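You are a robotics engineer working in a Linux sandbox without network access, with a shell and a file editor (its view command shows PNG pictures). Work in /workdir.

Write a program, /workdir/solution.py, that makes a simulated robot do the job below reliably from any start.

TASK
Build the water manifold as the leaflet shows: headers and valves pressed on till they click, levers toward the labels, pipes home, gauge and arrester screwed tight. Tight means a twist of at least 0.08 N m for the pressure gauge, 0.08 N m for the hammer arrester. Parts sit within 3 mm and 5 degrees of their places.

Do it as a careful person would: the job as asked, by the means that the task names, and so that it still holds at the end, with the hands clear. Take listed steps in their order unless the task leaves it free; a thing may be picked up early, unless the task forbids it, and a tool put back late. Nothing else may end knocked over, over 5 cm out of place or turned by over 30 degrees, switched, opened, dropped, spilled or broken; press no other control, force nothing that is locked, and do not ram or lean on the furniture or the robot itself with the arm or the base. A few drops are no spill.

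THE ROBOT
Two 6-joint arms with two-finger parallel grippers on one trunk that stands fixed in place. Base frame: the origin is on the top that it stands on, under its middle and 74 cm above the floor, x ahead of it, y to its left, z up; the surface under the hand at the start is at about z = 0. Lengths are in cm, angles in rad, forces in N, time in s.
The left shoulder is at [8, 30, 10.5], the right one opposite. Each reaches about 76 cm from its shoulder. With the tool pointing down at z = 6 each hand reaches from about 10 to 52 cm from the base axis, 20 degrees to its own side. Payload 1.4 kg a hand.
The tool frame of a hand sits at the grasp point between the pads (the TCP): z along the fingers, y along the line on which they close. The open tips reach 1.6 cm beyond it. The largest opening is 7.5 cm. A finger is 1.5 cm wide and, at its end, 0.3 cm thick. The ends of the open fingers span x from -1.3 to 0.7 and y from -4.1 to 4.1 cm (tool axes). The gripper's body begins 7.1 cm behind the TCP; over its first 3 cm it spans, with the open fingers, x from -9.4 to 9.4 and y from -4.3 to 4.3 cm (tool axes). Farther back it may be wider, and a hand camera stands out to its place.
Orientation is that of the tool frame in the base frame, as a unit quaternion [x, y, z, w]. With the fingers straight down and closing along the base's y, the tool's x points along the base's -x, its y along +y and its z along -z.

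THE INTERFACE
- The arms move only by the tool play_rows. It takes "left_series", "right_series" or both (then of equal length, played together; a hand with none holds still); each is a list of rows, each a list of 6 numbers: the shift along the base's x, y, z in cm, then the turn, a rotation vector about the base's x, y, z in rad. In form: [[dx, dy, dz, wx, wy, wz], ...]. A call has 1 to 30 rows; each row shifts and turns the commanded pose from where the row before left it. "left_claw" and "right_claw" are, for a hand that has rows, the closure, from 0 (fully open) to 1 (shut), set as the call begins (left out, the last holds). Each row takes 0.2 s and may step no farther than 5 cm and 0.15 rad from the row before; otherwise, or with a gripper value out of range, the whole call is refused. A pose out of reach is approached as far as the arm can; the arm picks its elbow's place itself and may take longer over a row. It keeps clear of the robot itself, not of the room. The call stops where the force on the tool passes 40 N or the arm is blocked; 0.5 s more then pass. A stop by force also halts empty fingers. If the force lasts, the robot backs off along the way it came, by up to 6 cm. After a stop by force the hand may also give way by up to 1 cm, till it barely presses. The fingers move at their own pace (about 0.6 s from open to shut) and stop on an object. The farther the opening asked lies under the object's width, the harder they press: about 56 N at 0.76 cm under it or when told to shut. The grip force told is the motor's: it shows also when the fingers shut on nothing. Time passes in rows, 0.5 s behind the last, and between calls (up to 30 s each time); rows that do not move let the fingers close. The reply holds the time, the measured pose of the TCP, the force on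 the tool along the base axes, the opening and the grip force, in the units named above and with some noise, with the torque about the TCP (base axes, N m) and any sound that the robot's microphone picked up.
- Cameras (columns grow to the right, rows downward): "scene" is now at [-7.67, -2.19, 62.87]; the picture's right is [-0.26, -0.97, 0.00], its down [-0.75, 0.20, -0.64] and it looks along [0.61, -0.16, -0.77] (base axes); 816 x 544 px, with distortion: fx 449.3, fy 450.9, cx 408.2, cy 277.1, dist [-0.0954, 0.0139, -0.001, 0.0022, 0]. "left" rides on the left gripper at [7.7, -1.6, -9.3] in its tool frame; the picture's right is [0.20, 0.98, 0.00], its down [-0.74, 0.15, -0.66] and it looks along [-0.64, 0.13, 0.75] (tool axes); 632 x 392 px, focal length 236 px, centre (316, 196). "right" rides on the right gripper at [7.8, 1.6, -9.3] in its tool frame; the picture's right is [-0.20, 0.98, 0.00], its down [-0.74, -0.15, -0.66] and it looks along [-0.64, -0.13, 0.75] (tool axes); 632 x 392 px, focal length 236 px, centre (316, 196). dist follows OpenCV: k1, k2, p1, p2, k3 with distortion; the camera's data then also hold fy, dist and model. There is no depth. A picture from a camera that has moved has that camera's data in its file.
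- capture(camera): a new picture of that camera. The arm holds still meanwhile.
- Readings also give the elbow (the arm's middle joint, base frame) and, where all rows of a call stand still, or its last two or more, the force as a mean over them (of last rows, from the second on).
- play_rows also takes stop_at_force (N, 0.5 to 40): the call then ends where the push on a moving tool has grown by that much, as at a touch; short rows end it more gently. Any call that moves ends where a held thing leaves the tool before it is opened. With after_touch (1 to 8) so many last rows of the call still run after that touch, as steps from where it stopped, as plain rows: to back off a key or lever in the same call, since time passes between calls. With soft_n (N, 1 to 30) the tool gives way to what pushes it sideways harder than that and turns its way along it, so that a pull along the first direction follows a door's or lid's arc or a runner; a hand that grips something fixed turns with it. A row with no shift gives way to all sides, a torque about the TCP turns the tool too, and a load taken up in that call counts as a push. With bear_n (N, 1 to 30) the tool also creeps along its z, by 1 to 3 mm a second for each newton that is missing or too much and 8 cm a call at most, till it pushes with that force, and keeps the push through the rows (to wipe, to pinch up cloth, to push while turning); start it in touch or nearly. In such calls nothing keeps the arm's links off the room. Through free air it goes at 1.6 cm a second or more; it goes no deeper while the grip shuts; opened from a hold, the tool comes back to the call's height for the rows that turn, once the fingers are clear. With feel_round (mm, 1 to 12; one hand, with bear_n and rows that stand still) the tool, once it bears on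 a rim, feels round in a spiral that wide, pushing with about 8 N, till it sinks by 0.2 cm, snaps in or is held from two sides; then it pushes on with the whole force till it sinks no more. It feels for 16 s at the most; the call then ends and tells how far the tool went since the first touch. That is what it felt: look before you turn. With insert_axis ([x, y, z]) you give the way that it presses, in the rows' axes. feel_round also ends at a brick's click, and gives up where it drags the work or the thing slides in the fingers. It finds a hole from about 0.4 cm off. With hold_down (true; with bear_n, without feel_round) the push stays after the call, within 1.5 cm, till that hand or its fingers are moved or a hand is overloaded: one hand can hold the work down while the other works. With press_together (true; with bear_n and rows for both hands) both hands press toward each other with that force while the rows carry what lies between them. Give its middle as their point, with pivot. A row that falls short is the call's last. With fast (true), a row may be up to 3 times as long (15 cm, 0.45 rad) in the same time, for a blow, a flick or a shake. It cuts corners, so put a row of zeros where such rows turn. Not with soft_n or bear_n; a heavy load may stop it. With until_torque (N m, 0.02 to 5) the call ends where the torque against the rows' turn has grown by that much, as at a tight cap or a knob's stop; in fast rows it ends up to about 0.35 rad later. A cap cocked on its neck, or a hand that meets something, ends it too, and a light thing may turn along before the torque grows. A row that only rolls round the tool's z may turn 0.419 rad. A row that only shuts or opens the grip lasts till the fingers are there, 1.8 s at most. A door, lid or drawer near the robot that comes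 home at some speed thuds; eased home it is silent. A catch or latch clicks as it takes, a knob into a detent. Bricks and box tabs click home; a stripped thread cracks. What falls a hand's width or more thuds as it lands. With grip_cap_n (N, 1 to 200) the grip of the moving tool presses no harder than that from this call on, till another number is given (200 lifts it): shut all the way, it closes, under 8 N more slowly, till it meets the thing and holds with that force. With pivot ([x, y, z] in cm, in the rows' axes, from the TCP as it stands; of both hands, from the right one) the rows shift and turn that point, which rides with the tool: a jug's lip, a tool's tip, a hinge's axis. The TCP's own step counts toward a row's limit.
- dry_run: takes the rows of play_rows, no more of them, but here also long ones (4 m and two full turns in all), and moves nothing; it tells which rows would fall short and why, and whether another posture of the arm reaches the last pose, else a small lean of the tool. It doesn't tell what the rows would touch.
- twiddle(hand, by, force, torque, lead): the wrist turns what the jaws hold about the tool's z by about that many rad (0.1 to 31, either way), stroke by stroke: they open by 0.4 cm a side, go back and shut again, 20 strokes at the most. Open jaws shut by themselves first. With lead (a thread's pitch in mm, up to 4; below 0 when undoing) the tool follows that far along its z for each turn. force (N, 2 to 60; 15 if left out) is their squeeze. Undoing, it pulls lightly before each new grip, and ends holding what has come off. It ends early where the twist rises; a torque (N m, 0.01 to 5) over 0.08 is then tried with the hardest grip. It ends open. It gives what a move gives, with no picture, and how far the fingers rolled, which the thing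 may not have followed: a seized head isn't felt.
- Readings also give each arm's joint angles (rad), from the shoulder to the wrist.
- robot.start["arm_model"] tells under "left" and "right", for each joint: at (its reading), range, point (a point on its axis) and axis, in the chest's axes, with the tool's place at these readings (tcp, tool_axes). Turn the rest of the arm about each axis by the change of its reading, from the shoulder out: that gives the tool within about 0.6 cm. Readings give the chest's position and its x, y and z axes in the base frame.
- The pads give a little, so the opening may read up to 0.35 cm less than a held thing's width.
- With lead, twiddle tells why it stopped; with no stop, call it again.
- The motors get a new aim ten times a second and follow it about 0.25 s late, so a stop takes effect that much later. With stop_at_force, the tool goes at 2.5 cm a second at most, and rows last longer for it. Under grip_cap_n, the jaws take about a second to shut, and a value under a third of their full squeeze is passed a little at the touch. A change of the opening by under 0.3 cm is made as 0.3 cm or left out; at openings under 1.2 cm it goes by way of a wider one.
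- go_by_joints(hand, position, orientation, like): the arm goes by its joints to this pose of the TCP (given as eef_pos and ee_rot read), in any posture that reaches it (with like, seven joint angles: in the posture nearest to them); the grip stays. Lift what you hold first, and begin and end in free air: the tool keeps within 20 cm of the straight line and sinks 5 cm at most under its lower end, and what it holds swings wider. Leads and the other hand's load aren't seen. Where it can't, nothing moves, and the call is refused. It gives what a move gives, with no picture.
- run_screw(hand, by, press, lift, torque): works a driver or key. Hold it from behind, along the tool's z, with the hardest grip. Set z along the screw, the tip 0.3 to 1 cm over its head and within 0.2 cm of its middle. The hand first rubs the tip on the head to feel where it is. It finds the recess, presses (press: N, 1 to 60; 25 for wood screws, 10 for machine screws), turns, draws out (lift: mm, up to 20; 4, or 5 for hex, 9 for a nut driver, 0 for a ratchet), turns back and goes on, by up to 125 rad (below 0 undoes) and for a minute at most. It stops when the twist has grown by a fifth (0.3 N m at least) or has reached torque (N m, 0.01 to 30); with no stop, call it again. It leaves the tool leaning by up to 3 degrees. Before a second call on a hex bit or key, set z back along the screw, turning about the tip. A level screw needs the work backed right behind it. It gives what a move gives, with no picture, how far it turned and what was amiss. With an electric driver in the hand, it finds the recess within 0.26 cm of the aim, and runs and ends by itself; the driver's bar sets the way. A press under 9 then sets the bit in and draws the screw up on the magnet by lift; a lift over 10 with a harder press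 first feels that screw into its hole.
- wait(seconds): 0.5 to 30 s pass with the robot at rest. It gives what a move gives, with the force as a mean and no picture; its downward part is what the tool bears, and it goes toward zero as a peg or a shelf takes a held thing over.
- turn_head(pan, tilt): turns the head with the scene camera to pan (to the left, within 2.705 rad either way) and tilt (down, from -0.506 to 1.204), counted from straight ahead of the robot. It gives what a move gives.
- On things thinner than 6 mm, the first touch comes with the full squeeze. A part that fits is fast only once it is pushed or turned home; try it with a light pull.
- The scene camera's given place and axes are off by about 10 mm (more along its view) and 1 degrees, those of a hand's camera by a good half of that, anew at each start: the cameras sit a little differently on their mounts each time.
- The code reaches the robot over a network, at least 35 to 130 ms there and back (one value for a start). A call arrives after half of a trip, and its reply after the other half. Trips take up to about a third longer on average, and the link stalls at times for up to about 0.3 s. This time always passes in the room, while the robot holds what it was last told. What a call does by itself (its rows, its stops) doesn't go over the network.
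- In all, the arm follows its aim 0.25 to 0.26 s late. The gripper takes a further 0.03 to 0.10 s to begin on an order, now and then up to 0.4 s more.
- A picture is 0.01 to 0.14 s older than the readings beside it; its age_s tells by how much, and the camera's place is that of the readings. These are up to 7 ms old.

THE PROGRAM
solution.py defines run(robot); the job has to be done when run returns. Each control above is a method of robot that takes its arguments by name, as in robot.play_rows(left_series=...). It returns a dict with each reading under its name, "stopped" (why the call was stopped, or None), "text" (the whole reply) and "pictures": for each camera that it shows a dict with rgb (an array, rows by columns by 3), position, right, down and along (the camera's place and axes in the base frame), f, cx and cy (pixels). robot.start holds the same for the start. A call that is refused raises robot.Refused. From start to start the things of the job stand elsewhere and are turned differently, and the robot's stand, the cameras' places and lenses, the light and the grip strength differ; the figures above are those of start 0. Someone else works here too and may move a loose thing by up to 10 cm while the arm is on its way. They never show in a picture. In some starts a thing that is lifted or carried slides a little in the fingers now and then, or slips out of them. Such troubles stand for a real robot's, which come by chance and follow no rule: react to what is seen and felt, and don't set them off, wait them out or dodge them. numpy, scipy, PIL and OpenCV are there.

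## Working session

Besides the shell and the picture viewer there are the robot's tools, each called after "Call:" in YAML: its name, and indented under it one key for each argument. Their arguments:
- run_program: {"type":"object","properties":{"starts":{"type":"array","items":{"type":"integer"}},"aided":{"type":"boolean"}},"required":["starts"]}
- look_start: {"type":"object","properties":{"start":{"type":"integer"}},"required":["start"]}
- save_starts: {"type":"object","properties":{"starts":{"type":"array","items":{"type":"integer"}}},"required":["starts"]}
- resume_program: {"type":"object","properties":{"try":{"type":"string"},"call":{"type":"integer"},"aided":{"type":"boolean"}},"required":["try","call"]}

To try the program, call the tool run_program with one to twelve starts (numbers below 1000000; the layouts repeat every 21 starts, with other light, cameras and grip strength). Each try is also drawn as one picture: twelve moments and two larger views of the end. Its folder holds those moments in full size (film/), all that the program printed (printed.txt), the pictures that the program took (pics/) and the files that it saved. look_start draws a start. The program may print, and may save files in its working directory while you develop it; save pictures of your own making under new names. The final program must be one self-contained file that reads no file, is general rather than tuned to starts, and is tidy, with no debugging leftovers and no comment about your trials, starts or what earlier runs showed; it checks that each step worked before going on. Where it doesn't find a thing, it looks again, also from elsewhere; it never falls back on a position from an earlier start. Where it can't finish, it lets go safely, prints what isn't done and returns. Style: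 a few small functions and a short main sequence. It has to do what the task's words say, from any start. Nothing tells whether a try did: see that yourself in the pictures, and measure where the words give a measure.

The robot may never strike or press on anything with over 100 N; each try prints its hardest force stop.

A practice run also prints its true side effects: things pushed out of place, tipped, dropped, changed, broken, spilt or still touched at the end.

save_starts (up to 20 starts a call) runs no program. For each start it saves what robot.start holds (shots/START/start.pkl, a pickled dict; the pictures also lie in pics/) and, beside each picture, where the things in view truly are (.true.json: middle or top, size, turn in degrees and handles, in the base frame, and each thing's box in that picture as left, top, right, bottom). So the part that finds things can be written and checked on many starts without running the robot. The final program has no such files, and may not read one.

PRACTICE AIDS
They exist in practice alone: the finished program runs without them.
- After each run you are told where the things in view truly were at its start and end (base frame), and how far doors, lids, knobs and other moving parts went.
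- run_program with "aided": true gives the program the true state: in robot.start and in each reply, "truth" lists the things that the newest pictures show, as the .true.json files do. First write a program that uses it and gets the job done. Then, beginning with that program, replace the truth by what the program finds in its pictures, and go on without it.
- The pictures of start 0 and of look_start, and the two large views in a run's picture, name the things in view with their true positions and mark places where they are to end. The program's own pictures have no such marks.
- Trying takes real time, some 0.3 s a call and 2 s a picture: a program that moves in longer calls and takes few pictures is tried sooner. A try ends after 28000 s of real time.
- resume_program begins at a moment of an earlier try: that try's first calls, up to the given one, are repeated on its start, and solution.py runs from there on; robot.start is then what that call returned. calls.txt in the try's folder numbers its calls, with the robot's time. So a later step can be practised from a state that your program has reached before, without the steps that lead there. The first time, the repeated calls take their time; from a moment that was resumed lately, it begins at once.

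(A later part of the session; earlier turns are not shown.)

```bash
cd /workdir; cat src/80_steps.py src/90_main.py
```

```text
# ---------------------------------------------------------------- looking for parts

LOOKOUTS = [(x, y, 0.2) for x, ys in ((-16, (-4, -24, -44)), (7, (-44, -26, -4, 18, 38)), (-16, (38, 18))) for y in ys]


def anywhere(point):
    return True


def take_turn(bench, arm):
    park(bench, bench.arms[arm is bench.arms[0]])


def survey(bench, lost=None):
    for arm in bench.arms:
        park(bench, arm)
    update(bench, *head_view(bench), anywhere, lost)


def lookout(bench, arm, spot, distance):
    """A posture with a clear sight of a spot, and unlike those tried lately; None if the arm has none."""
    options, obstacles = [], bench.obstacles(arm)
    for extra, offset in ((0, (-1, 0, 0)), (0.3, (-1, 0, 4)), (0.4, (4, 0, -1)), (0.4, (-7, 0, -2)), (0.6, (0, 9, -2)), (0.6, (0, -9, -2))):
        postures, slant = viewpoints(arm, spot, distance * EZ + offset)
        tried = sum(np.maximum(0.8 - norm(postures - q, axis=1), 0) for q in [q for q, _ in bench.looks] + arm.shunned)
        options += zip(extra + slant + tried + 0.2 * norm(postures - arm.q, axis=1), postures)
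    screens = [(body, T) for body, T in bench.things() if body.gap(apply(inv(T), [spot]))[0] > 0.5]
    for _, q in sorted(options, key=lambda option: option[0]):
        eye = (arm.pose_at(q) @ arm.mount)[:3, 3]
        if (elbow_room(arm, q[None], hand_points(OPEN)) > 0.8 and room(arm, q, obstacles, 2.5) >= 2.5 and
                all(body.cast(apply(inv(T), eye), (spot - eye)[None] @ T[:3, :3])[0] > 0.95 for body, T in screens)):
            return q


def inspect(bench, spot, lost=None, distance=12):
    """Looks at a spot from close by; from the head, if no hand can."""
    for arm in bench.arms[::-1 if spot[1] < -3 else 1]:
        take_turn(bench, arm)
        if arm.width < OPEN - 0.3:
            arm.set_width(OPEN)
        goal = lookout(bench, arm, spot, distance)
        if goal is not None:
            bench.looks.append((goal, spot))
            travel(bench, arm, goal)
            for part in update(bench, *hand_view(bench, arm), lambda point: norm((point - spot)[:2]) < distance + 3, lost):
                part.sure &= norm((part.place - spot)[:2]) < 8
            return
    bench.looks.append((arm.q, spot))
    survey(bench, lost)


def search(bench, kinds, near=None):
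    """Looks all over the table with the hands' cameras, until no part of these kinds is missing."""
    spots = list(apply(bench.plate, LOOKOUTS))
    if near is not None:
        spots = [near * (1, 1, 0) + 2 * EZ] + sorted(spots, key=lambda spot: norm(spot - near))
    for spot in spots:
        missing = [kind for kind in kinds if bench.misses(kind)]
        if not missing:
            return
        try:
            inspect(bench, spot, missing[0], 17)
        except Setback:
            continue


# ---------------------------------------------------------------- picking up and putting down

SLIPS = [np.array([shift((x, 0, z)) @ turn(a * DEG * EY) for x, z, a in product(
    np.arange(-1.2, 1.3, 0.2), np.arange(-1.2, 1.7, 0.2), angles)]) for angles in ((0,), range(-21, 22, 3))]


def spun(kind, T):
    """The poses to try for a part that is expected at T."""
    return [T @ turn(a * DEG * EZ) for a in ((0, 28, -28) if kind.body.spin else (0,))]


def locate(view, kind, T, others):
    fits = [track(view, kind.body, guess, others, (0.6, 0.6, 0.4, 0.03, 0.03, 0.1)) for guess in spun(kind, T)]
    return max(fits, key=lambda f: f.match)


def check_before_grip(bench, arm, part, move):
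    """Looks at a part from just above its grip, and corrects its pose."""
    view, hand = hand_view(bench, arm)
    others, handle = bench.things(part) + hand, shift(move.grip.middle)
    seen = locate(view, part.kind, move.start, others)
    moved = step_between(move.start @ handle, seen.T @ handle)
    LOG("  pre", seen.match, moved[:3], moved[3:] / DEG)
    if seen.match > 0.45:
        part.T = seen.T
    if seen.match < 0.45 or norm(moved[:3]) > 1.5 or norm(moved[3:]) > 0.25:
        part.sure = seen.match > 0.7
        raise Setback("the %s isn't where it was" % part.kind.name)
    for rival in recognise(view, [replace(part, sure=True)], others)[:1]:
        if rival.kind is not part.kind or norm(step_between(part.T, rival.T)[3:]) > 1:
            bench.loose[bench.loose.index(part)] = replace(rival, T=grounded(bench, view, rival))
            raise Setback("the %s isn't what it seemed" % part.kind.name)


def pick(bench, part, move):
    arm, grip = move.arm, move.grip
    take_turn(bench, arm)
    arm.set_width(move.width)
    above, part.sure = arm.posture_for(backed(move.start @ grip.T, LIFT)), False
    travel(bench, arm, above)
    arm.shunned.append(above)
    bench.looks.clear()
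    check_before_grip(bench, arm, part, move)
    tool = part.T @ grip.T
    arm.arrive(backed(tool, LIFT - 0.5))
    try:
        if arm.lower(tool) > 0.4:
            arm.play([arm.q])
        handle = apply(inv(arm.pose) @ part.T, grip.middle)
        if handle[2] > 1.45 or norm((arm.pose - tool)[:2, 3]) > 0.8:
            raise Setback("something is in the fingers' way")
        arm.set_width(0)
        if abs(arm.width - grip.width + 0.1) > 0.5:
            raise Setback("the fingers missed the %s" % part.kind.name)
    except Setback:
        let_go(arm, move.width)
        raise
    off = step_between(HERE, inv(arm.pose) @ tool)
    bench.loose.remove(part)
    arm.shunned.pop()
    arm.hold(Part(part.kind, shift(off[:3] * (1, 0, 1)) @ turn(off[4] * EY) @ inv(grip.T)),
             replace(grip, fits=grip.fits and handle[2] < 1.3))
    arm.slide(backed(arm.pose, LIFT))


def look_at_load(bench, arm):
    """Sees how the part sits in the fingers now; it may have slid and turned between the pads. Returns the picture."""
    def merit(seen):
        slip = step_between(HERE, seen.T @ inv(arm.anchor))
        return seen.match * min(seen.count / 40, 1) - min(abs(slip[4]) * 2.3, 0.25) - 0.05 * norm(slip[:3])

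    view, hand = hand_view(bench, arm)
    held, near, fingers, fits = arm.held, copy(view), [(hand[0][0], HERE)], []
    near.T = arm.mount
    for pitch in (0, 35, -35, 70, -70):
        guess = turn(pitch * DEG * EY) @ arm.anchor
        starts = spun(held.kind, guess) + [T for slips in SLIPS for T in likeliest(near, held.kind.body, guess, fingers, slips, 2)]
        fits += [fit(near, held.kind.body, T, fingers, (0.15, 0.03, 0.15, 0.015, 0.02, 0.03), pivot=np.zeros(3)) for T in starts]
        seen = max(fits, key=lambda f: merit(f) + 0.03 * (f is fits[0]))
        if seen.match > 0.45:
            break
    LOG("   load", [round(float(f.match), 2) for f in fits[:7]], len(fits), seen.match, seen.count, err(held.T, seen.T))
    if seen.match > 0.3:
        held.T, arm.anchor = seen.T, arm.anchor if seen is fits[0] else seen.T
    return view, [hand[0], arm.shape(arm.q)[1]], seen.match > 0.3


def let_go(arm, width):
    arm.hold(None)
    arm.play([arm.q])
    arm.set_width(width)
    arm.slide(backed(arm.pose, LIFT))


def put_down(bench, arm, move):
    travel(bench, arm, arm.posture_for(backed(move.goal @ move.grip.T, LIFT)))
    *_, sure = look_at_load(bench, arm)
    tool = move.goal @ inv(arm.held.T)
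    arm.lower(shift(-0.1 * EZ) @ tool, 1.0)
    bench.loose.append(Part(arm.held.kind, move.goal, sure=sure and move.steps > 1))
    let_go(arm, move.release)


# ---------------------------------------------------------------- fitting parts

NUT_GRIPS = {GAUGE: (4.1, OPEN, 25), ARRESTER: (4.0, 5.2, 55)}  # the tool's height, the opening and the squeeze
TIGHT = 0.16  # N m beyond the arm's own friction: twice what is asked


def drift(bench, view, hand):
    """The move from where things are to where the arm, in its present posture, takes them to be."""
    seen = track(view, bench.built, bench.plate, hand + bench.before_landmark(), (0.3, 0.3, 0.3, 0.01, 0.01, 0.01), 12)
    return seen.T @ inv(bench.plate) if seen.match > 0.4 else HERE


def seating_pose(bench, arm, goal):
    """The tool's pose that would bring the held part to goal, going by one picture of both."""
    view, hand, sure = look_at_load(bench, arm)
    if not sure:
        raise Setback("the %s can't be made out in the fingers" % arm.held.kind.name)
    return drift(bench, view, hand) @ goal @ inv(arm.held.T)


def misfit(kind, T, goal):
    """How far a part is from a goal: sideways, upward and in its turn. For a header, the worse of its clips counts."""
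    ends = [(0, 2.2, 0), (0, kind.body.lo[1] + 3.4, 0)] if kind.family == "header" else [(0, 0, 0)]
    off = apply(T, ends) - apply(goal, ends)
    return SimpleNamespace(aside=norm(off[:, :2], axis=1).max(), height=off[:, 2].max(), turn=norm(step_between(T, goal)[3:]))


def held_misfit(arm, tool):
    """How far the held part is from where it would be with the tool at a pose."""
    return misfit(arm.held.kind, arm.pose @ arm.held.T, tool @ arm.held.T)


def line_up(bench, arm, goal):
    """Brings the held part to just above its seat; returns the tool's pose for the seated part."""
    gate = shift((ENTRY[arm.held.kind.family][0] + 0.5) * EZ)
    tool = seating_pose(bench, arm, goal)
    arm.slide(gate @ tool)
    for k in range(6):
        arm.settle(gate @ tool, True, 1.2, 5)
        tool = seating_pose(bench, arm, goal)
        off = held_misfit(arm, gate @ tool)
        LOG("  lineup", off.aside, off.height, off.turn / DEG)
        if k and off.aside < 0.12 + 0.02 * k and abs(off.height) < 0.3 and off.turn < (1 + 0.2 * k) * DEG:
            break
    if off.aside > 0.4 or off.turn > 4 * DEG:
        raise Setback("the %s can't be lined up" % arm.held.kind.name)
    return tool


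def insert(bench, arm, goal):
    """Lowers the held part onto its seat until it has entered. The camera is least sure of distances, so each new try
    is a little farther from it or nearer to it. Returns the tool's pose for the seated part."""
    rim, inside = ENTRY[arm.held.kind.family]
    heights = np.r_[np.linspace(rim + 0.3, rim - 0.6, 12), np.linspace(rim - 0.6, inside - 0.55, 4)]
    step = unit((goal - arm.pose @ arm.mount)[:3, 3] * (1, 1, 0)) * (0.25 if arm.held.kind.family == "pipe" else 0.1)
    for number, k in enumerate((0, 1, -1, 2, 0, -2, 3)):
        tool = line_up(bench, arm, goal)
        arm.jiggle([shift(k * step + height * EZ) @ tool for height in heights])
        tool = seating_pose(bench, arm, goal)
        height = held_misfit(arm, tool).height
        LOG("  down", k, step, height, held_misfit(arm, tool).aside, held_misfit(arm, tool).turn / DEG)
        if height < inside:
            return shift(k * step) @ tool
        if number == 0 and height > rim:
            step = -step
        arm.slide(shift(0.8 * EZ) @ arm.pose)
    raise Setback("the %s didn't go in" % arm.held.kind.name)


def press_home(bench, arm, goal, tool):
    """Presses harder and harder until the held part has clicked, if it is one that does, and shows to be down."""
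    silent = arm.held.kind.family == "pipe"
    arm.settle(tool, False, 1.0, 2, 5)
    for push in (10, 15, 20, 24, 28, 32, 35, 38, 41, 44):
        clicked = arm.clicked
        arm.settle(arm.pose, False, 1.0, 2, push)
        LOG("  press", push, held_misfit(arm, tool).height, held_misfit(arm, tool).aside, arm.reply[arm.hand + "_force"], arm.width)
        if clicked or silent and push > 20:
            arm.play([arm.q])
            height = held_misfit(arm, seating_pose(bench, arm, goal)).height
            LOG("  unloaded", height, arm.reply[arm.hand + "_force"])
            if height < (0.5 + 0.05 * (push - 24) if silent else 0.45):
                return
    raise Setback("the %s didn't go home" % arm.held.kind.name)


def seen_on_seat(bench, arm, seat):
    """The pose in which a part shows at its seat; None if it can't be made out there."""
    view, hand = hand_view(bench, arm)
    body, home, off = seat.kind.body, bench.plate @ seat.T, drift(bench, view, hand)
    others = hand + [(other, T) for other, T in bench.things() if other is not body or norm(T - home) > 1e-6]
    fits = [fit(view, body, off @ home, others, (0.1, 0.1, 0.5, 0.02, 0.02, 0.05), start=shift(z * EZ) @ off @ home)
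            for z in (0, 0.6, 1.2)]
    seen = max(fits, key=lambda f: f.match)
    LOG("  seen", [round(float(f.match), 2) for f in fits], err(off @ home, seen.T))
    return inv(off) @ seen.T if seen.match > 0.4 else None


def fit_on(bench, arm, move, seat):
    travel(bench, arm, arm.posture_for(backed(move.goal @ move.grip.T, LIFT)))
    arm.clicked = False
    try:
        tool = insert(bench, arm, move.goal)
        if seat.kind not in NUT_GRIPS:
            press_home(bench, arm, move.goal, tool)
    except Setback:
        arm.play([arm.q])
        if not arm.clicked:
            arm.grip = replace(arm.grip, cost=arm.grip.cost + 6)
            arm.slide(backed(arm.pose, LIFT))
            raise
    let_go(arm, move.release)
    T = seen_on_seat(bench, arm, seat)
    if T is not None and misfit(seat.kind, T, bench.plate @ seat.T).height > (0.9 if seat.kind in NUT_GRIPS else 0.55):
        bench.loose.append(Part(seat.kind, T, sure=True))
        raise Setback("the %s isn't home" % seat.kind.name)
    bench.add(seat)
    if seat.kind in NUT_GRIPS:
        bench.slack[seat] = 0.0


def stroke(arm, T, lean):
    """The postures of the longest clockwise turn that an arm can make about a nut, gripping it at T."""
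    postures = arm.posture_for(np.array([T @ turn(-a * EZ) @ pose(DOWN) @ turn(lean * EY) for a in np.arange(180) * 0.07]))
    ends = np.r_[-1, np.nonzero(leeway(postures) < 0.05)[0], len(postures)]
    k = np.diff(ends).argmax()
    return postures[ends[k] + 1:ends[k + 1]]


def twists(arm, segments, push):
    """Goes through the segments of a stroke, and gives the torque at the end of each."""
    for segment in segments:
        arm.follow(segment, 0.8, push)
        yield arm.reply[arm.hand + "_torque"][2]


def turn_down(bench, arm, seat, postures):
    """Turns a nut stroke by stroke until it is tight. The grip is such that it slips on a nut that is well tight."""
    _, width, squeeze = NUT_GRIPS[seat.kind]
    segments = np.array_split(postures[1:], 1 + len(postures) // 11)
    go_round(arm, postures, 0)
    idle, firm = list(twists(arm, segments, 0)), 0
    LOG("  idle", idle)
    for _ in range(12):
        go_round(arm, postures, 0)
        arm.set_width(0, grip_cap_n=squeeze)
        if arm.width < 1.5:
            bench.mounted.remove(seat)
            del bench.slack[seat]
            raise Setback("the %s isn't on its stud" % seat.kind.name)
        for twist, friction, segment in zip(twists(arm, segments, 3.0), idle, segments):
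            bench.slack[seat] += 0.07 * len(segment)
            firm = firm + 1 if twist > friction + TIGHT else 0
            LOG("  twist", twist, bench.slack[seat], arm.width)
            if firm == 2:
                return
        arm.play([arm.q])
        arm.set_width(width, grip_cap_n=200)
    raise Setback("the %s doesn't get tight" % seat.kind.name)


def way_in(arm, postures):
    """Tool poses that lead from above a nut, leaning if need be, to one of the postures of its stroke; and to which."""
    for lean, k in product((0, 15, -15, 30, -30, 40, -40), range(len(postures))):
        T = arm.pose_at(postures[k])
        way = np.array([*(backed(T @ turn(lean * DEG * EY), height) for height in (7.5, 4, 0)), T])
        if leeway(arm.posture_for(way[:3])).min() > 0.15:
            return way, k
    raise Setback("the %s hand can't get at the nut" % arm.hand)


def go_round(arm, postures, k):
    """Goes along a stroke to its k-th posture."""
    now = np.argmin(norm(postures - arm.q, axis=1))
    arm.follow(postures[np.linspace(now, k, abs(now - k) + 1).round().astype(int)], 1.3)


def screw_tight(bench, seat):
    height, width, _ = NUT_GRIPS[seat.kind]
    T = bench.plate @ seat.T @ shift(height * EZ)
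    options = [(stroke(arm, T, lean * DEG), arm, abs(lean)) for arm in bench.arms for lean in (0, 8, -8)]
    postures, arm, _ = max(options, key=lambda option: len(option[0]) - 2 * option[2])
    way, k = way_in(arm, postures)
    take_turn(bench, arm)
    arm.set_width(width)
    travel(bench, arm, arm.posture_for(way[0]))
    try:
        for T in way[2:]:
            arm.slide(T)
        turn_down(bench, arm, seat, postures)
    finally:
        arm.play([arm.q])
        arm.set_width(width, grip_cap_n=200)
        go_round(arm, postures, k)
        for T in way[2::-2]:
            arm.slide(T)
    T = seen_on_seat(bench, arm, seat)
    if bench.slack[seat] < 4 * np.pi and (T is None or misfit(seat.kind, T, bench.plate @ seat.T).height > 0.3):
        raise Setback("the %s sticks before it is down" % seat.kind.name)
    del bench.slack[seat]


# ---------------------------------------------------------------- the job

def make_room(bench, part, seat):
    """Picks up what keeps a part from its seat, to set it aside: a neighbour, or else the awkwardly lying part itself."""
    def distance(other):
        return other.kind.body.gap(apply(inv(other.T), [part.place, apply(bench.plate, seat.place)]), 0).min()

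    def in_the_way(other):
        trial = copy(bench)
        trial.loose = [p for p in bench.loose if p is not other]
        return plan(trial, part, seat)

    near = sorted((other for other in bench.loose if other is not part and distance(other) < 18), key=distance)[:4]
    for other in chain(filter(in_the_way, near), [part], near):
        move = plan(bench, other, None)
        if move:
            return pick(bench, other, move) if other.sure or seen_enough(bench, other) else inspect(bench, other.place)
    part.sure = False
    bench.looks = bench.looks[-2:]
    raise Setback("the %s can't be gripped" % part.kind.name)


def seen_enough(bench, part):
    return sum(norm(spot - part.place) < 4 for _, spot in bench.looks) >= 3


def fetch(bench, seats):
    """Picks up a part for one of the seats, or does what must come first: finding it, looking closer, making room."""
    missing = [kind for kind in seats if bench.misses(kind)]
    parts = [part for kind in seats for part in sorted(bench.loose[::-1], key=lambda p: not p.sure) if part.kind is kind]
    for part in parts:
        if not (part.sure or seen_enough(bench, part)):
            return inspect(bench, part.place, part.kind if part.kind in missing else None)
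        move = plan(bench, part, seats[part.kind])
        if move:
            return pick(bench, part, move)
    if parts:
        return make_room(bench, parts[0], seats[parts[0].kind])
    survey(bench, missing[0])
    search(bench, missing)


def deliver(bench, arm, seat):
    """Fits the held part or puts it down; if it has slipped out, finds it again."""
    kind, place = arm.held.kind, apply(arm.pose, arm.held.place)
    arm.set_width(0)
    if arm.width < 0.8:
        LOG("DROPPED", place)
        let_go(arm, OPEN)
        return search(bench, [kind], place)
    if not look_at_load(bench, arm)[-1]:
        arm.grip = replace(arm.grip, fits=False)
    move = plan(bench, Part(kind, arm.pose @ arm.held.T), seat, arm)
    if not move:
        arm.shunned.clear()
        raise Setback("no place for the %s" % kind.name)
    return fit_on(bench, arm, move, seat) if move.final else put_down(bench, arm, move)


def advance(bench, step):
    """Does the next thing toward finishing a step of the leaflet; with no step, toward emptying the hands."""
    seats = {}
    for seat in step:
        if seat not in bench.mounted:
            seats.setdefault(seat.kind, seat)
    for arm in bench.arms:
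        if arm.held:
            return deliver(bench, arm, seats.get(arm.held.kind))
    if step:
        return screw_tight(bench, next(iter(bench.slack))) if bench.slack else fetch(bench, seats)


def keep_at(bench, action, finished, tries):
    """Repeats an action, whatever the setbacks, until the work is finished."""
    trouble = "it takes too many tries"
    for _ in range(tries):
        if finished():
            return
        try:
            action()
        except (Setback, bench.robot.Refused) as setback:
            LOG("SETBACK", setback)
            trouble = setback
    if not finished():
        raise Setback(trouble)


def prepare(bench):
    """Finds the plate and the parts, and learns where the hands and their cameras really are."""
    find_plate(bench)
    update(bench, *head_view(bench), anywhere)
    for arm in bench.arms:
        learn_mount(bench, arm)
    survey(bench)
    for arm in bench.arms:
        take_turn(bench, arm)
        learn_arm(bench, arm)
    search(bench, KINDS)


def stand_clear(bench):
    """Puts down whatever is still held, and takes the hands away from the work."""
    def clear():
        return not any(arm.held or abs(arm.q - PARKED[arm.hand]).max() > 0.1 for arm in bench.arms)

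    def withdraw():
        advance(bench, [])
        for arm in bench.arms:
            park(bench, arm)

    keep_at(bench, withdraw, clear, 4)


def run(robot):
    bench = Bench(robot)
    try:
        try:
            prepare(bench)
            for step in STEPS:
                keep_at(bench, lambda: advance(bench, step), lambda: all(map(bench.done, step)), 16 * len(step))
        finally:
            if bench.plate is not None:
                stand_clear(bench)
    except (Setback, robot.Refused) as trouble:
        print("Stopped:", trouble)
    left = [seat.kind.name for seat in SEATS if not bench.done(seat)]
    print("Not done: " + ", ".join(left) if left else "The manifold is built.")
```

```bash
cd /workdir; cat src/10_math.py src/15_kin.py src/20_body.py src/30_kit.py src/55_seats.py
```

```text
"""Builds the kitchen water manifold. Lengths are in cm and angles in rad; poses are 4 x 4 matrices."""
from copy import copy
from dataclasses import dataclass, replace
from functools import cached_property, lru_cache
from itertools import chain, product
from types import SimpleNamespace

import cv2
import numpy as np
from scipy.linalg import hadamard
from scipy.optimize import least_squares
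from scipy.spatial import ConvexHull
from scipy.spatial.transform import Rotation

# ---------------------------------------------------------------- poses

EX, EY, EZ = np.eye(3)
HERE = np.eye(4)
DEG = np.pi / 180
norm = np.linalg.norm


def unit(v):
    v = np.asarray(v, float)
    return v / (norm(v) + 1e-12)


def rot(v):
    a = norm(v) + 1e-12
    x, y, z = np.asarray(v) / a
    K = np.array([[0, -z, y], [z, 0, -x], [-y, x, 0]])
    return np.eye(3) + np.sin(a) * K + (1 - np.cos(a)) * K @ K


def rotvec(R):
    return Rotation.from_matrix(R).as_rotvec()


def pose(R, p=(0, 0, 0)):
    T = np.zeros((*R.shape[:-2], 4, 4))
    T[..., :3, :3], T[..., :3, 3], T[..., 3, 3] = R, p, 1
    return T


def shift(p):
    return pose(np.eye(3), p)


def turn(v, about=(0, 0, 0)):
    R = rot(v)
    return pose(R, about - R @ about)


def inv(T):
    return pose(T[:3, :3].T, -T[:3, :3].T @ T[:3, 3])


def apply(T, pts):
    return np.asarray(pts, float) @ T[:3, :3].T + T[:3, 3]


def frame(p, z, x):
    """The pose at p with this z axis, and its x axis as near to x as can be."""
    z = unit(z)
    x = unit(x - z * np.dot(x, z))
    return pose(np.column_stack([x, np.cross(z, x), z]), p)


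def step_between(A, B):
    return np.r_[B[:3, 3] - A[:3, 3], rotvec(B[:3, :3] @ A[:3, :3].T)]


def angle(a, b):
    return np.arccos(np.clip(np.dot(unit(a), unit(b)), -1, 1))


# ---------------------------------------------------------------- kinematics

SIDE = {"left": -1.0, "right": 1.0}
Q_LOW = np.array([-2.583, -1.536, 0.035, -1.536, 0.035, -2.059])
Q_HIGH = np.array([3.019, 2.059, 3.054, 1.536, 3.107, 2.059])
UPPER, FORE, FORE_BEND = 26.4, np.hypot(24.5, 6.0), np.arctan2(6.0, 24.5)
WRIST, DOWN = np.array([-4.4, 0, -16.63]), np.diag([-1.0, 1.0, -1.0])


def hinge(axis, a):
    K, a = np.cross(np.eye(3), axis), np.asarray(a)[..., None, None]
    return np.eye(3) + np.sin(a) * K + (1 - np.cos(a)) * (K @ K)


def links(hand, q):
    """The tool's pose, and the places of shoulder, elbow, fourth joint and wrist; q may be an array of postures."""
    s, (q1, q2, q3, q4, q5, q6) = SIDE[hand], np.moveaxis(q, -1, 0)
    R1 = hinge(EZ, s * q1)
    shoulder = (6.0, -30 * s, 10.5) + 2 * R1[..., 0]
    elbow = shoulder + UPPER * (R1 @ hinge(EY, q2))[..., 2]
    fourth = elbow + FORE * (R1 @ hinge(EY, q2 + q3 - FORE_BEND))[..., 2]
    R4 = R1 @ hinge(EY, q2 + q3 + q4 - np.pi)
    wrist = fourth - 7.4 * R4[..., 2]
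    R = R4 @ hinge(EX, s * (np.pi / 2 - q5)) @ hinge(EZ, -s * q6) @ DOWN
    return pose(R, wrist - R @ WRIST), (shoulder, elbow, fourth, wrist)


def forward(hand, q):
    return links(hand, q)[0]


def inverse(hand, T):
    """The joint angles for a tool pose, or for an array of them; a stretched arm where it is out of reach."""
    s, R = SIDE[hand], T[..., :3, :3] @ DOWN
    x, y, z = np.moveaxis(T[..., :3, :3] @ WRIST + T[..., :3, 3] - (6.0, -30 * s, 10.5), -1, 0)
    yaw = np.arctan2(y, x)
    cos, sin = np.cos(yaw)[..., None], np.sin(yaw)[..., None]
    ahead, aside = cos * R[..., 0, :] + sin * R[..., 1, :], cos * R[..., 1, :] - sin * R[..., 0, :]
    pitch, lean = np.arctan2(ahead[..., 2], R[..., 2, 2]), np.arcsin(np.clip(aside[..., 2], -1, 1))
    u, v = np.hypot(x, y) - 2 + 7.4 * np.sin(pitch), z + 7.4 * np.cos(pitch)
    c = np.clip((u * u + v * v - UPPER ** 2 - FORE ** 2) / (2 * UPPER * FORE), -1, 1)
    bend = np.arccos(c)
    q2, q3 = np.arctan2(u, v) - np.arctan2(FORE * np.sin(bend), UPPER + FORE * c), bend + FORE_BEND
    roll = np.arctan2(aside[..., 0], aside[..., 1])
    return np.stack([s * yaw, q2, q3, pitch + np.pi - q2 - q3, np.pi / 2 + s * lean, -s * roll], -1)


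def leeway(q):
    """How far postures are from the joints' limits and from a stretched elbow."""
    return np.minimum(np.minimum(q - Q_LOW, Q_HIGH - q).min(-1), q[..., 2] - FORE_BEND - 0.25)


# ---------------------------------------------------------------- shapes

# Each colour as (lightness, warmth, greenness); the last one stands for any background.
COLOURS = {"brass": (0, 1, 0.55), "copper": (0, 1, -0.48), "red": (0, 1, -1.4), "blue": (0, -0.5, -0.15),
           "wood": (0, 0.55, 0), "grey": (0, 0, 0), "white": (0.35, 0.15, 0), "dark": (-0.35, 0.1, 0),
           "cream": (0.3, 0.28, 0.14), "hole": (-0.45, 0.1, 0), "any": (0, 0.4, 0)}
BRASS, COPPER, RED, BLUE, WOOD, GREY, WHITE, DARK, CREAM, HOLE, ANY = range(len(COLOURS))
SHADES = np.array(list(COLOURS.values()), np.float32)
ALONG_X, ALONG_Y = turn(90 * DEG * EY), turn(-90 * DEG * EX)


def lathe(outline, T=HERE, sides=24):
    """Corners of a round solid with this (radius, height) outline."""
    a = (np.arange(sides) + 0.5) * 2 * np.pi / sides
    k = 2 / (1 + np.cos(np.pi / sides))
    return apply(T, np.vstack([np.c_[k * r * np.cos(a), k * r * np.sin(a), 0 * a + z] for r, z in outline]))


def rod(r, z0, z1, T=HERE, sides=24):
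    return lathe([(r, z0), (r, z1)], T, sides)


def box(x, y, z, bevel=0.0):
    lo, hi = np.array([x, y, z], float).T
    signs = np.array(list(product((-1, 1), repeat=3)))
    cuts = bevel * (1 - np.eye(3)) if bevel else [0.0]
    return np.vstack([(lo + hi) / 2 + signs * ((hi - lo) / 2 - cut) for cut in cuts])


class Body:
    """A rigid thing made of convex solids, each given as (colour, corners). spin tells how readily it turns
    about its z axis."""

    def __init__(self, solids, spin=0.0):
        self.solids, self.spin = solids, spin
        self.colour = np.array([c for c, _ in solids])
        self.verts = np.vstack([p for _, p in solids])
        planes, edges, first, v0, f0 = [], [], [], 0, 0
        for k, (_, pts) in enumerate(solids):
            hull = ConvexHull(pts)
            eq, face = np.unique(hull.equations.round(5), axis=0, return_inverse=True)
            face = face.ravel()
            i, j = np.nonzero(face[:, None] < face[hull.neighbors])
            edges.append(np.c_[hull.simplices[i, (j + 1) % 3] + v0, hull.simplices[i, (j + 2) % 3] + v0,
                               face[i] + f0, face[hull.neighbors[i, j]] + f0, 0 * i + k])
            planes.append(eq)
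            first.append(f0)
            v0, f0 = v0 + len(pts), f0 + len(eq)
        self.planes, self.edges = np.vstack(planes).astype(np.float32), np.vstack(edges)
        self.first = np.array(first)
        self.lo, self.hi = self.verts.min(0), self.verts.max(0)
        self.mid = (self.lo + self.hi) / 2

    def cast(self, eye, rays):
        """For each ray, how far along it the body begins (inf if it misses) and with which solid."""
        far, solid = np.full(len(rays), np.inf), np.zeros(len(rays), int)
        a, b = (self.lo - eye) / (rays + 1e-12), (self.hi - eye) / (rays + 1e-12)
        near = np.maximum(np.minimum(a, b).max(1), 0) <= np.maximum(a, b).min(1)
        if near.any():
            slope = np.float32(rays[near]) @ self.planes[:, :3].T + np.float32(1e-12)
            t = -np.float32(self.planes[:, :3] @ eye + self.planes[:, 3]) / slope
            enter = np.maximum.reduceat(np.where(slope < 0, t, 0), self.first, axis=1)
            leave = np.minimum.reduceat(np.where(slope > 0, t, np.inf), self.first, axis=1)
            enter[enter >= leave] = np.inf
            far[near], solid[near] = enter.min(1), enter.argmin(1)
        return far, solid

    def gap(self, pts, within=3.0):
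        """About how far points lie outside the body; beyond 'within', its bounding box stands for it."""
        gap = norm(np.maximum(np.maximum(self.lo - pts, pts - self.hi), 0), axis=1)
        near = gap < within
        if near.any():
            d = np.float32(pts[near]) @ self.planes[:, :3].T + self.planes[:, 3]
            gap[near] = np.maximum.reduceat(d, self.first, axis=1).min(1)
        return gap

    @cached_property
    def wire(self):
        """Points along the edges, about half a centimetre apart."""
        a, b = self.verts[self.edges[:, 0]], self.verts[self.edges[:, 1]]
        pts = np.vstack([self.verts] + [np.linspace(p, q, int(norm(q - p) / 0.6) + 2) for p, q in zip(a, b)])
        return pts[np.unique((pts / 0.4).round(), axis=0, return_index=True)[1]]

    def rim(self, eye, spacing):
        """Points on the solids' outlines as seen from eye, with their edges."""
        facing = self.planes[:, :3] @ eye + self.planes[:, 3] > 0
        edges = self.edges[facing[self.edges[:, 2]] != facing[self.edges[:, 3]]]
        a, b = self.verts[edges[:, 0]], self.verts[edges[:, 1]]
        span = norm(np.cross(a - eye, b - eye), axis=1) / norm(a - eye, axis=1) / norm(b - eye, axis=1) + 1e-9
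        ends = np.cumsum(span)
        at = np.arange(spacing / 2, span.sum() - 1e-6, spacing)
        k = np.searchsorted(ends, at)
        return b[k] + (a - b)[k] * ((ends[k] - at) / span[k])[:, None], edges[k]


def clearance(things, scene, enough=3.0):
    """About the smallest gap between two scenes, each a list of (body, pose); 'enough' if it is wider."""
    least = enough
    for (a, A), (b, B) in product(things, scene):
        for p, q, T in ((a, b, inv(B) @ A), (b, a, inv(A) @ B)):
            pts = apply(T, p.verts)
            if max((pts.min(0) - q.hi).max(), (q.lo - pts.max(0)).max()) > least:
                break
            least = min(least, q.gap(apply(T, p.wire), max(least, 0.01)).min())
    return least


# ---------------------------------------------------------------- the kit
# A part's frame has its origin under the part and is turned as the part sits on the plate: x away from the
# labels, y toward the inlets. The plate's frame has its origin in the middle of its top.

PITCH = 5.5
BOARD_TOP, PLATE_TOP = 0.9, 1.8
COLD_ROW, HOT_ROW, FIRST_OUTLET = -3.5, 6.5, 8.8
RACK_HOLES = [(x, y, BOARD_TOP - PLATE_TOP) for x in (4.5, 11.5) for y in (-25, -31, -37)]


def stud_at(outlets):
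    return -PITCH * (outlets - 1) - 6.3


def header_body(band, outlets):
    axis, stud = shift(1.6 * EZ) @ ALONG_Y, stud_at(outlets)
    solids = [(COPPER, rod(1.4, stud + 4.6, 2.8, axis)), (band, rod(1.4, stud + 3.0, stud + 4.6, axis)),
              (COPPER, rod(1.4, stud + 1.4, stud + 3.0, axis)), (COPPER, rod(1.1, 5.6, 7.6, axis)),
              (BRASS, box((-1.6, 1.6), (2.8, 5.6), (0, 3.2), 0.2)),
              (BRASS, box((-1.6, 1.6), (stud - 1.4, stud + 1.4), (0, 3.2), 0.2)),
              (BRASS, rod(0.47, 3.2, 4.35, shift(stud * EY), 16))]
    for k in range(outlets):
        at = shift(-PITCH * k * EY)
        solids += [(COPPER, lathe([(0.78, 3.35), (0.78, 5.5), (0.68, 5.6)], at, 16)), (COPPER, rod(1, 2, 3.35, at, 16))]
    return Body(solids)


def valve_body(lever):
    return Body([(WHITE, rod(1.15, 0, 0.3)), (WHITE, rod(1.15, 6.5, 6.8)),
                 (BRASS, rod(1.16, 0.3, 2.4)), (BRASS, rod(1.16, 4.4, 6.5)),
                 (BRASS, lathe([(1.0, 2.4), (1.1, 3.4), (1.0, 4.4)], sides=16)),
                 (BRASS, rod(0.5, -1.8, -0.9, shift(3.4 * EZ) @ ALONG_X, 12)),
                 (lever, box((-2.22, -1.8), (-0.7, 0.7), (2.7, 6.4), 0.12))], spin=0.2)


def pipe_body(colour):
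    return Body([(colour, rod(0.787, 0, 9)), *((HOLE, rod(0.56, z - 0.005, z + 0.005)) for z in (0, 9))])


def plate_body():
    def label(colour, x, y, height, width):
        return colour, box((x - height / 2, x + height / 2), (y - width / 2, y + width / 2), (-0.01, 0.005))

    solids = [(GREY, box((-10, 10), (-18, 18), (-0.4, 0)))]
    for row, outlets, colour in ((COLD_ROW, 4, BLUE), (HOT_ROW, 2, RED)):
        stud = FIRST_OUTLET + stud_at(outlets)
        solids += [label(CREAM, row - 3.8, FIRST_OUTLET - PITCH * k, 1.85, 4.65) for k in range(outlets)]
        solids += [label(colour, row - 3.8, stud, 2.0, 5.0)]
        prong = [(1.45, 0), (1.95, 0), (1.45, 2.13), (1.7, 2.72), (1.95, 2.72)]
        for y, side in product((FIRST_OUTLET + 2.2, stud + 2.0), (-1, 1)):
            solids.append((WHITE, np.array([(row + side * x, y + b, z) for x, z in prong for b in (-0.58, 0.58)])))
    return Body(solids)


def fixture_bodies():
    """What comes with the plate, in its frame: table, board, pipe rack, pegs and leaflet."""
    top = BOARD_TOP - PLATE_TOP
    pegs = [(x, y) for x in (-12.5, -5) for y in (-24, -31, -38)] + [(-6, 38), (6, 38)]
    leaflet = [(x, y, z) for x, z in ((17.6, -PLATE_TOP), (30, 26), (42, -PLATE_TOP)) for y in (-21, 21)]
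    return [Body([solid]) for solid in (
        (WOOD, box((-46, 38), (-58, 58), (-6, -PLATE_TOP))), (WOOD, box((-17.5, 17.5), (-44, 44), (-PLATE_TOP, top))),
        (WOOD, box((2.5, 13.5), (-39.5, -22.5), (top, top + 1.8))), (WHITE, np.array(leaflet)),
        *((WOOD, rod(0.65, top, top + 1.0, shift((x, y, 0)), 8)) for x, y in pegs))]


@lru_cache(None)
def finger_body(width):
    """The fingers and the palm, in the tool's frame."""
    levels = ((1.6, 0, 0.3, -0.43), (-0.74, 0.03, 0.66, -2.37), (-5.2, 0.42, 2.45, -6.7), (-6.1, 0.45, 2.45, -7.7))
    solids = []
    for side in (-1, 1):
        rings = [[(x, side * (width / 2 + y), z) for x in (0.7, back) for y in ys] for z, *ys, back in levels]
        solids += [(DARK, np.array(a + b)) for a, b in zip(rings, rings[1:])]
    return Body(solids + [(ANY, box((-9.4, 0.75), (-width / 2 - 2.5, -width / 2 + 2.5), (-7.4, -6.2))),
                          (ANY, box((-9.4, -4), (width / 2 - 2.5, width / 2 + 2.5), (-7.4, -6.2))),
                          (ANY, box((-7.5, -1.2), (-4.9, 4.9), (-10.1, -7)))])


@lru_cache(None)
def hand_body(width):
    """All of the hand, with its camera and wrist."""
    return Body(finger_body(width).solids + [(ANY, box((6, 9.4), (-3.2, 3.2), (-13, -7.1))),
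                                             (ANY, box((-8.5, 9.4), (-3.2, 3.2), (-15, -11))),
                                             (ANY, rod(4, -20.5, -15, shift(WRIST[0] * EX), 8))])


@dataclass(eq=False)
class Kind:
    """A sort of part: its shape, the colour to look for, and the ways in which it may rest."""
    name: str
    family: str
    body: Body
    key: int
    rests: tuple
    weight: float
    round: bool = False


FIXTURES = fixture_bodies()
LINKS = [Body([(DARK, rod(4.2, -3.5, length + 3.5, sides=8))]) for length in (7, UPPER, FORE, 7.4)]
TRUNK = [(Body([(DARK, solid)]), HERE) for solid in (
    rod(3, 0, 60, shift((-3, 0, 0)), 8), box((-6, 6), (-25, 25), (0, 3)), box((2.4, 9.6), (-40, 40), (0, 1)),
    *(rod(4, 0, 8, shift((6, y, 0)), 12) for y in (-30, 30)))]
UPRIGHT, ON_END = HERE, turn(np.pi * EX)
HEADER_RESTS = (UPRIGHT, ALONG_X, inv(ALONG_X))
SHAKY = (ON_END, *(turn(roll * DEG * EY) @ ALONG_Y for roll in (-90, 90)))  # found so at times, but never put down so
VALVE_RESTS = (*(turn(roll * DEG * EY) @ ALONG_Y for roll in (-13, -167)), UPRIGHT, *SHAKY)
NUT = (BRASS, rod(1.03, 0, 1.3))
PLATE = Kind("mounting plate", "plate", plate_body(), BLUE, (UPRIGHT,), 0)
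COLD = Kind("cold water header", "header", header_body(BLUE, 4), BLUE, HEADER_RESTS, 6.3)
HOT = Kind("hot water header", "header", header_body(RED, 2), RED, HEADER_RESTS, 5.2)
GAUGE = Kind("pressure gauge", "gauge", Body([
    (WHITE, rod(2.29, 4.5, 4.6, sides=36)), (DARK, rod(2.5, 2.4, 4.55, sides=36)), NUT,
    (BRASS, rod(0.52, 1.3, 2.4, sides=12))]), GREY, (UPRIGHT, ON_END, ALONG_X), 1.4, True)
ARRESTER = Kind("hammer arrester", "arrester", Body([
    (COPPER, lathe([(0.8, 1.3), (1.24, 2.0), (1.24, 8.45), (0.37, 9.4)])), NUT]), COPPER, (ALONG_X, UPRIGHT), 1.6, True)
BLUE_VALVE, RED_VALVE = (Kind(name + " lever valve", "valve", valve_body(colour), BRASS, VALVE_RESTS, 1.3)
                         for name, colour in (("blue", BLUE), ("red", RED)))
BLUE_PIPE, RED_PIPE, WHITE_PIPE = (
    Kind(name + " plastic pipe", "pipe", pipe_body(colour), min(colour, GREY), (UPRIGHT, ALONG_X), 0.1, True)
    for name, colour in (("blue", BLUE), ("red", RED), ("white", WHITE)))


# ---------------------------------------------------------------- the job, in the leaflet's order

NUT_SEAT, VALVE_SEAT, PIPE_SEAT = 3.3, 3.38, 8.05
# How far above its seat each family meets the rim, and under which height it has entered for sure.
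ENTRY = {"header": (2.6, 1.55), "gauge": (1.0, 0.7), "arrester": (1.05, 0.68), "valve": (2.25, 1.8), "pipe": (2.1, 1.35)}


def outlet(kind, row, number, height):
    return Part(kind, shift((row, FIRST_OUTLET - PITCH * number, height)))


STEPS = [[outlet(HOT, HOT_ROW, 0, 0), outlet(COLD, COLD_ROW, 0, 0)],
         [Part(ARRESTER, shift((HOT_ROW, FIRST_OUTLET + stud_at(2), NUT_SEAT))),
          Part(GAUGE, shift((COLD_ROW, FIRST_OUTLET + stud_at(4), NUT_SEAT)))],
         [outlet(RED_VALVE, HOT_ROW, k, VALVE_SEAT) for k in range(2)],
         [outlet(BLUE_VALVE, COLD_ROW, k, VALVE_SEAT) for k in range(4)],
         [*(outlet(RED_PIPE, HOT_ROW, k, PIPE_SEAT) for k in range(2)),
          *(outlet(BLUE_PIPE, COLD_ROW, k, PIPE_SEAT) for k in range(3)), outlet(WHITE_PIPE, COLD_ROW, 3, PIPE_SEAT)]]
SEATS = [seat for step in STEPS for seat in step]
```

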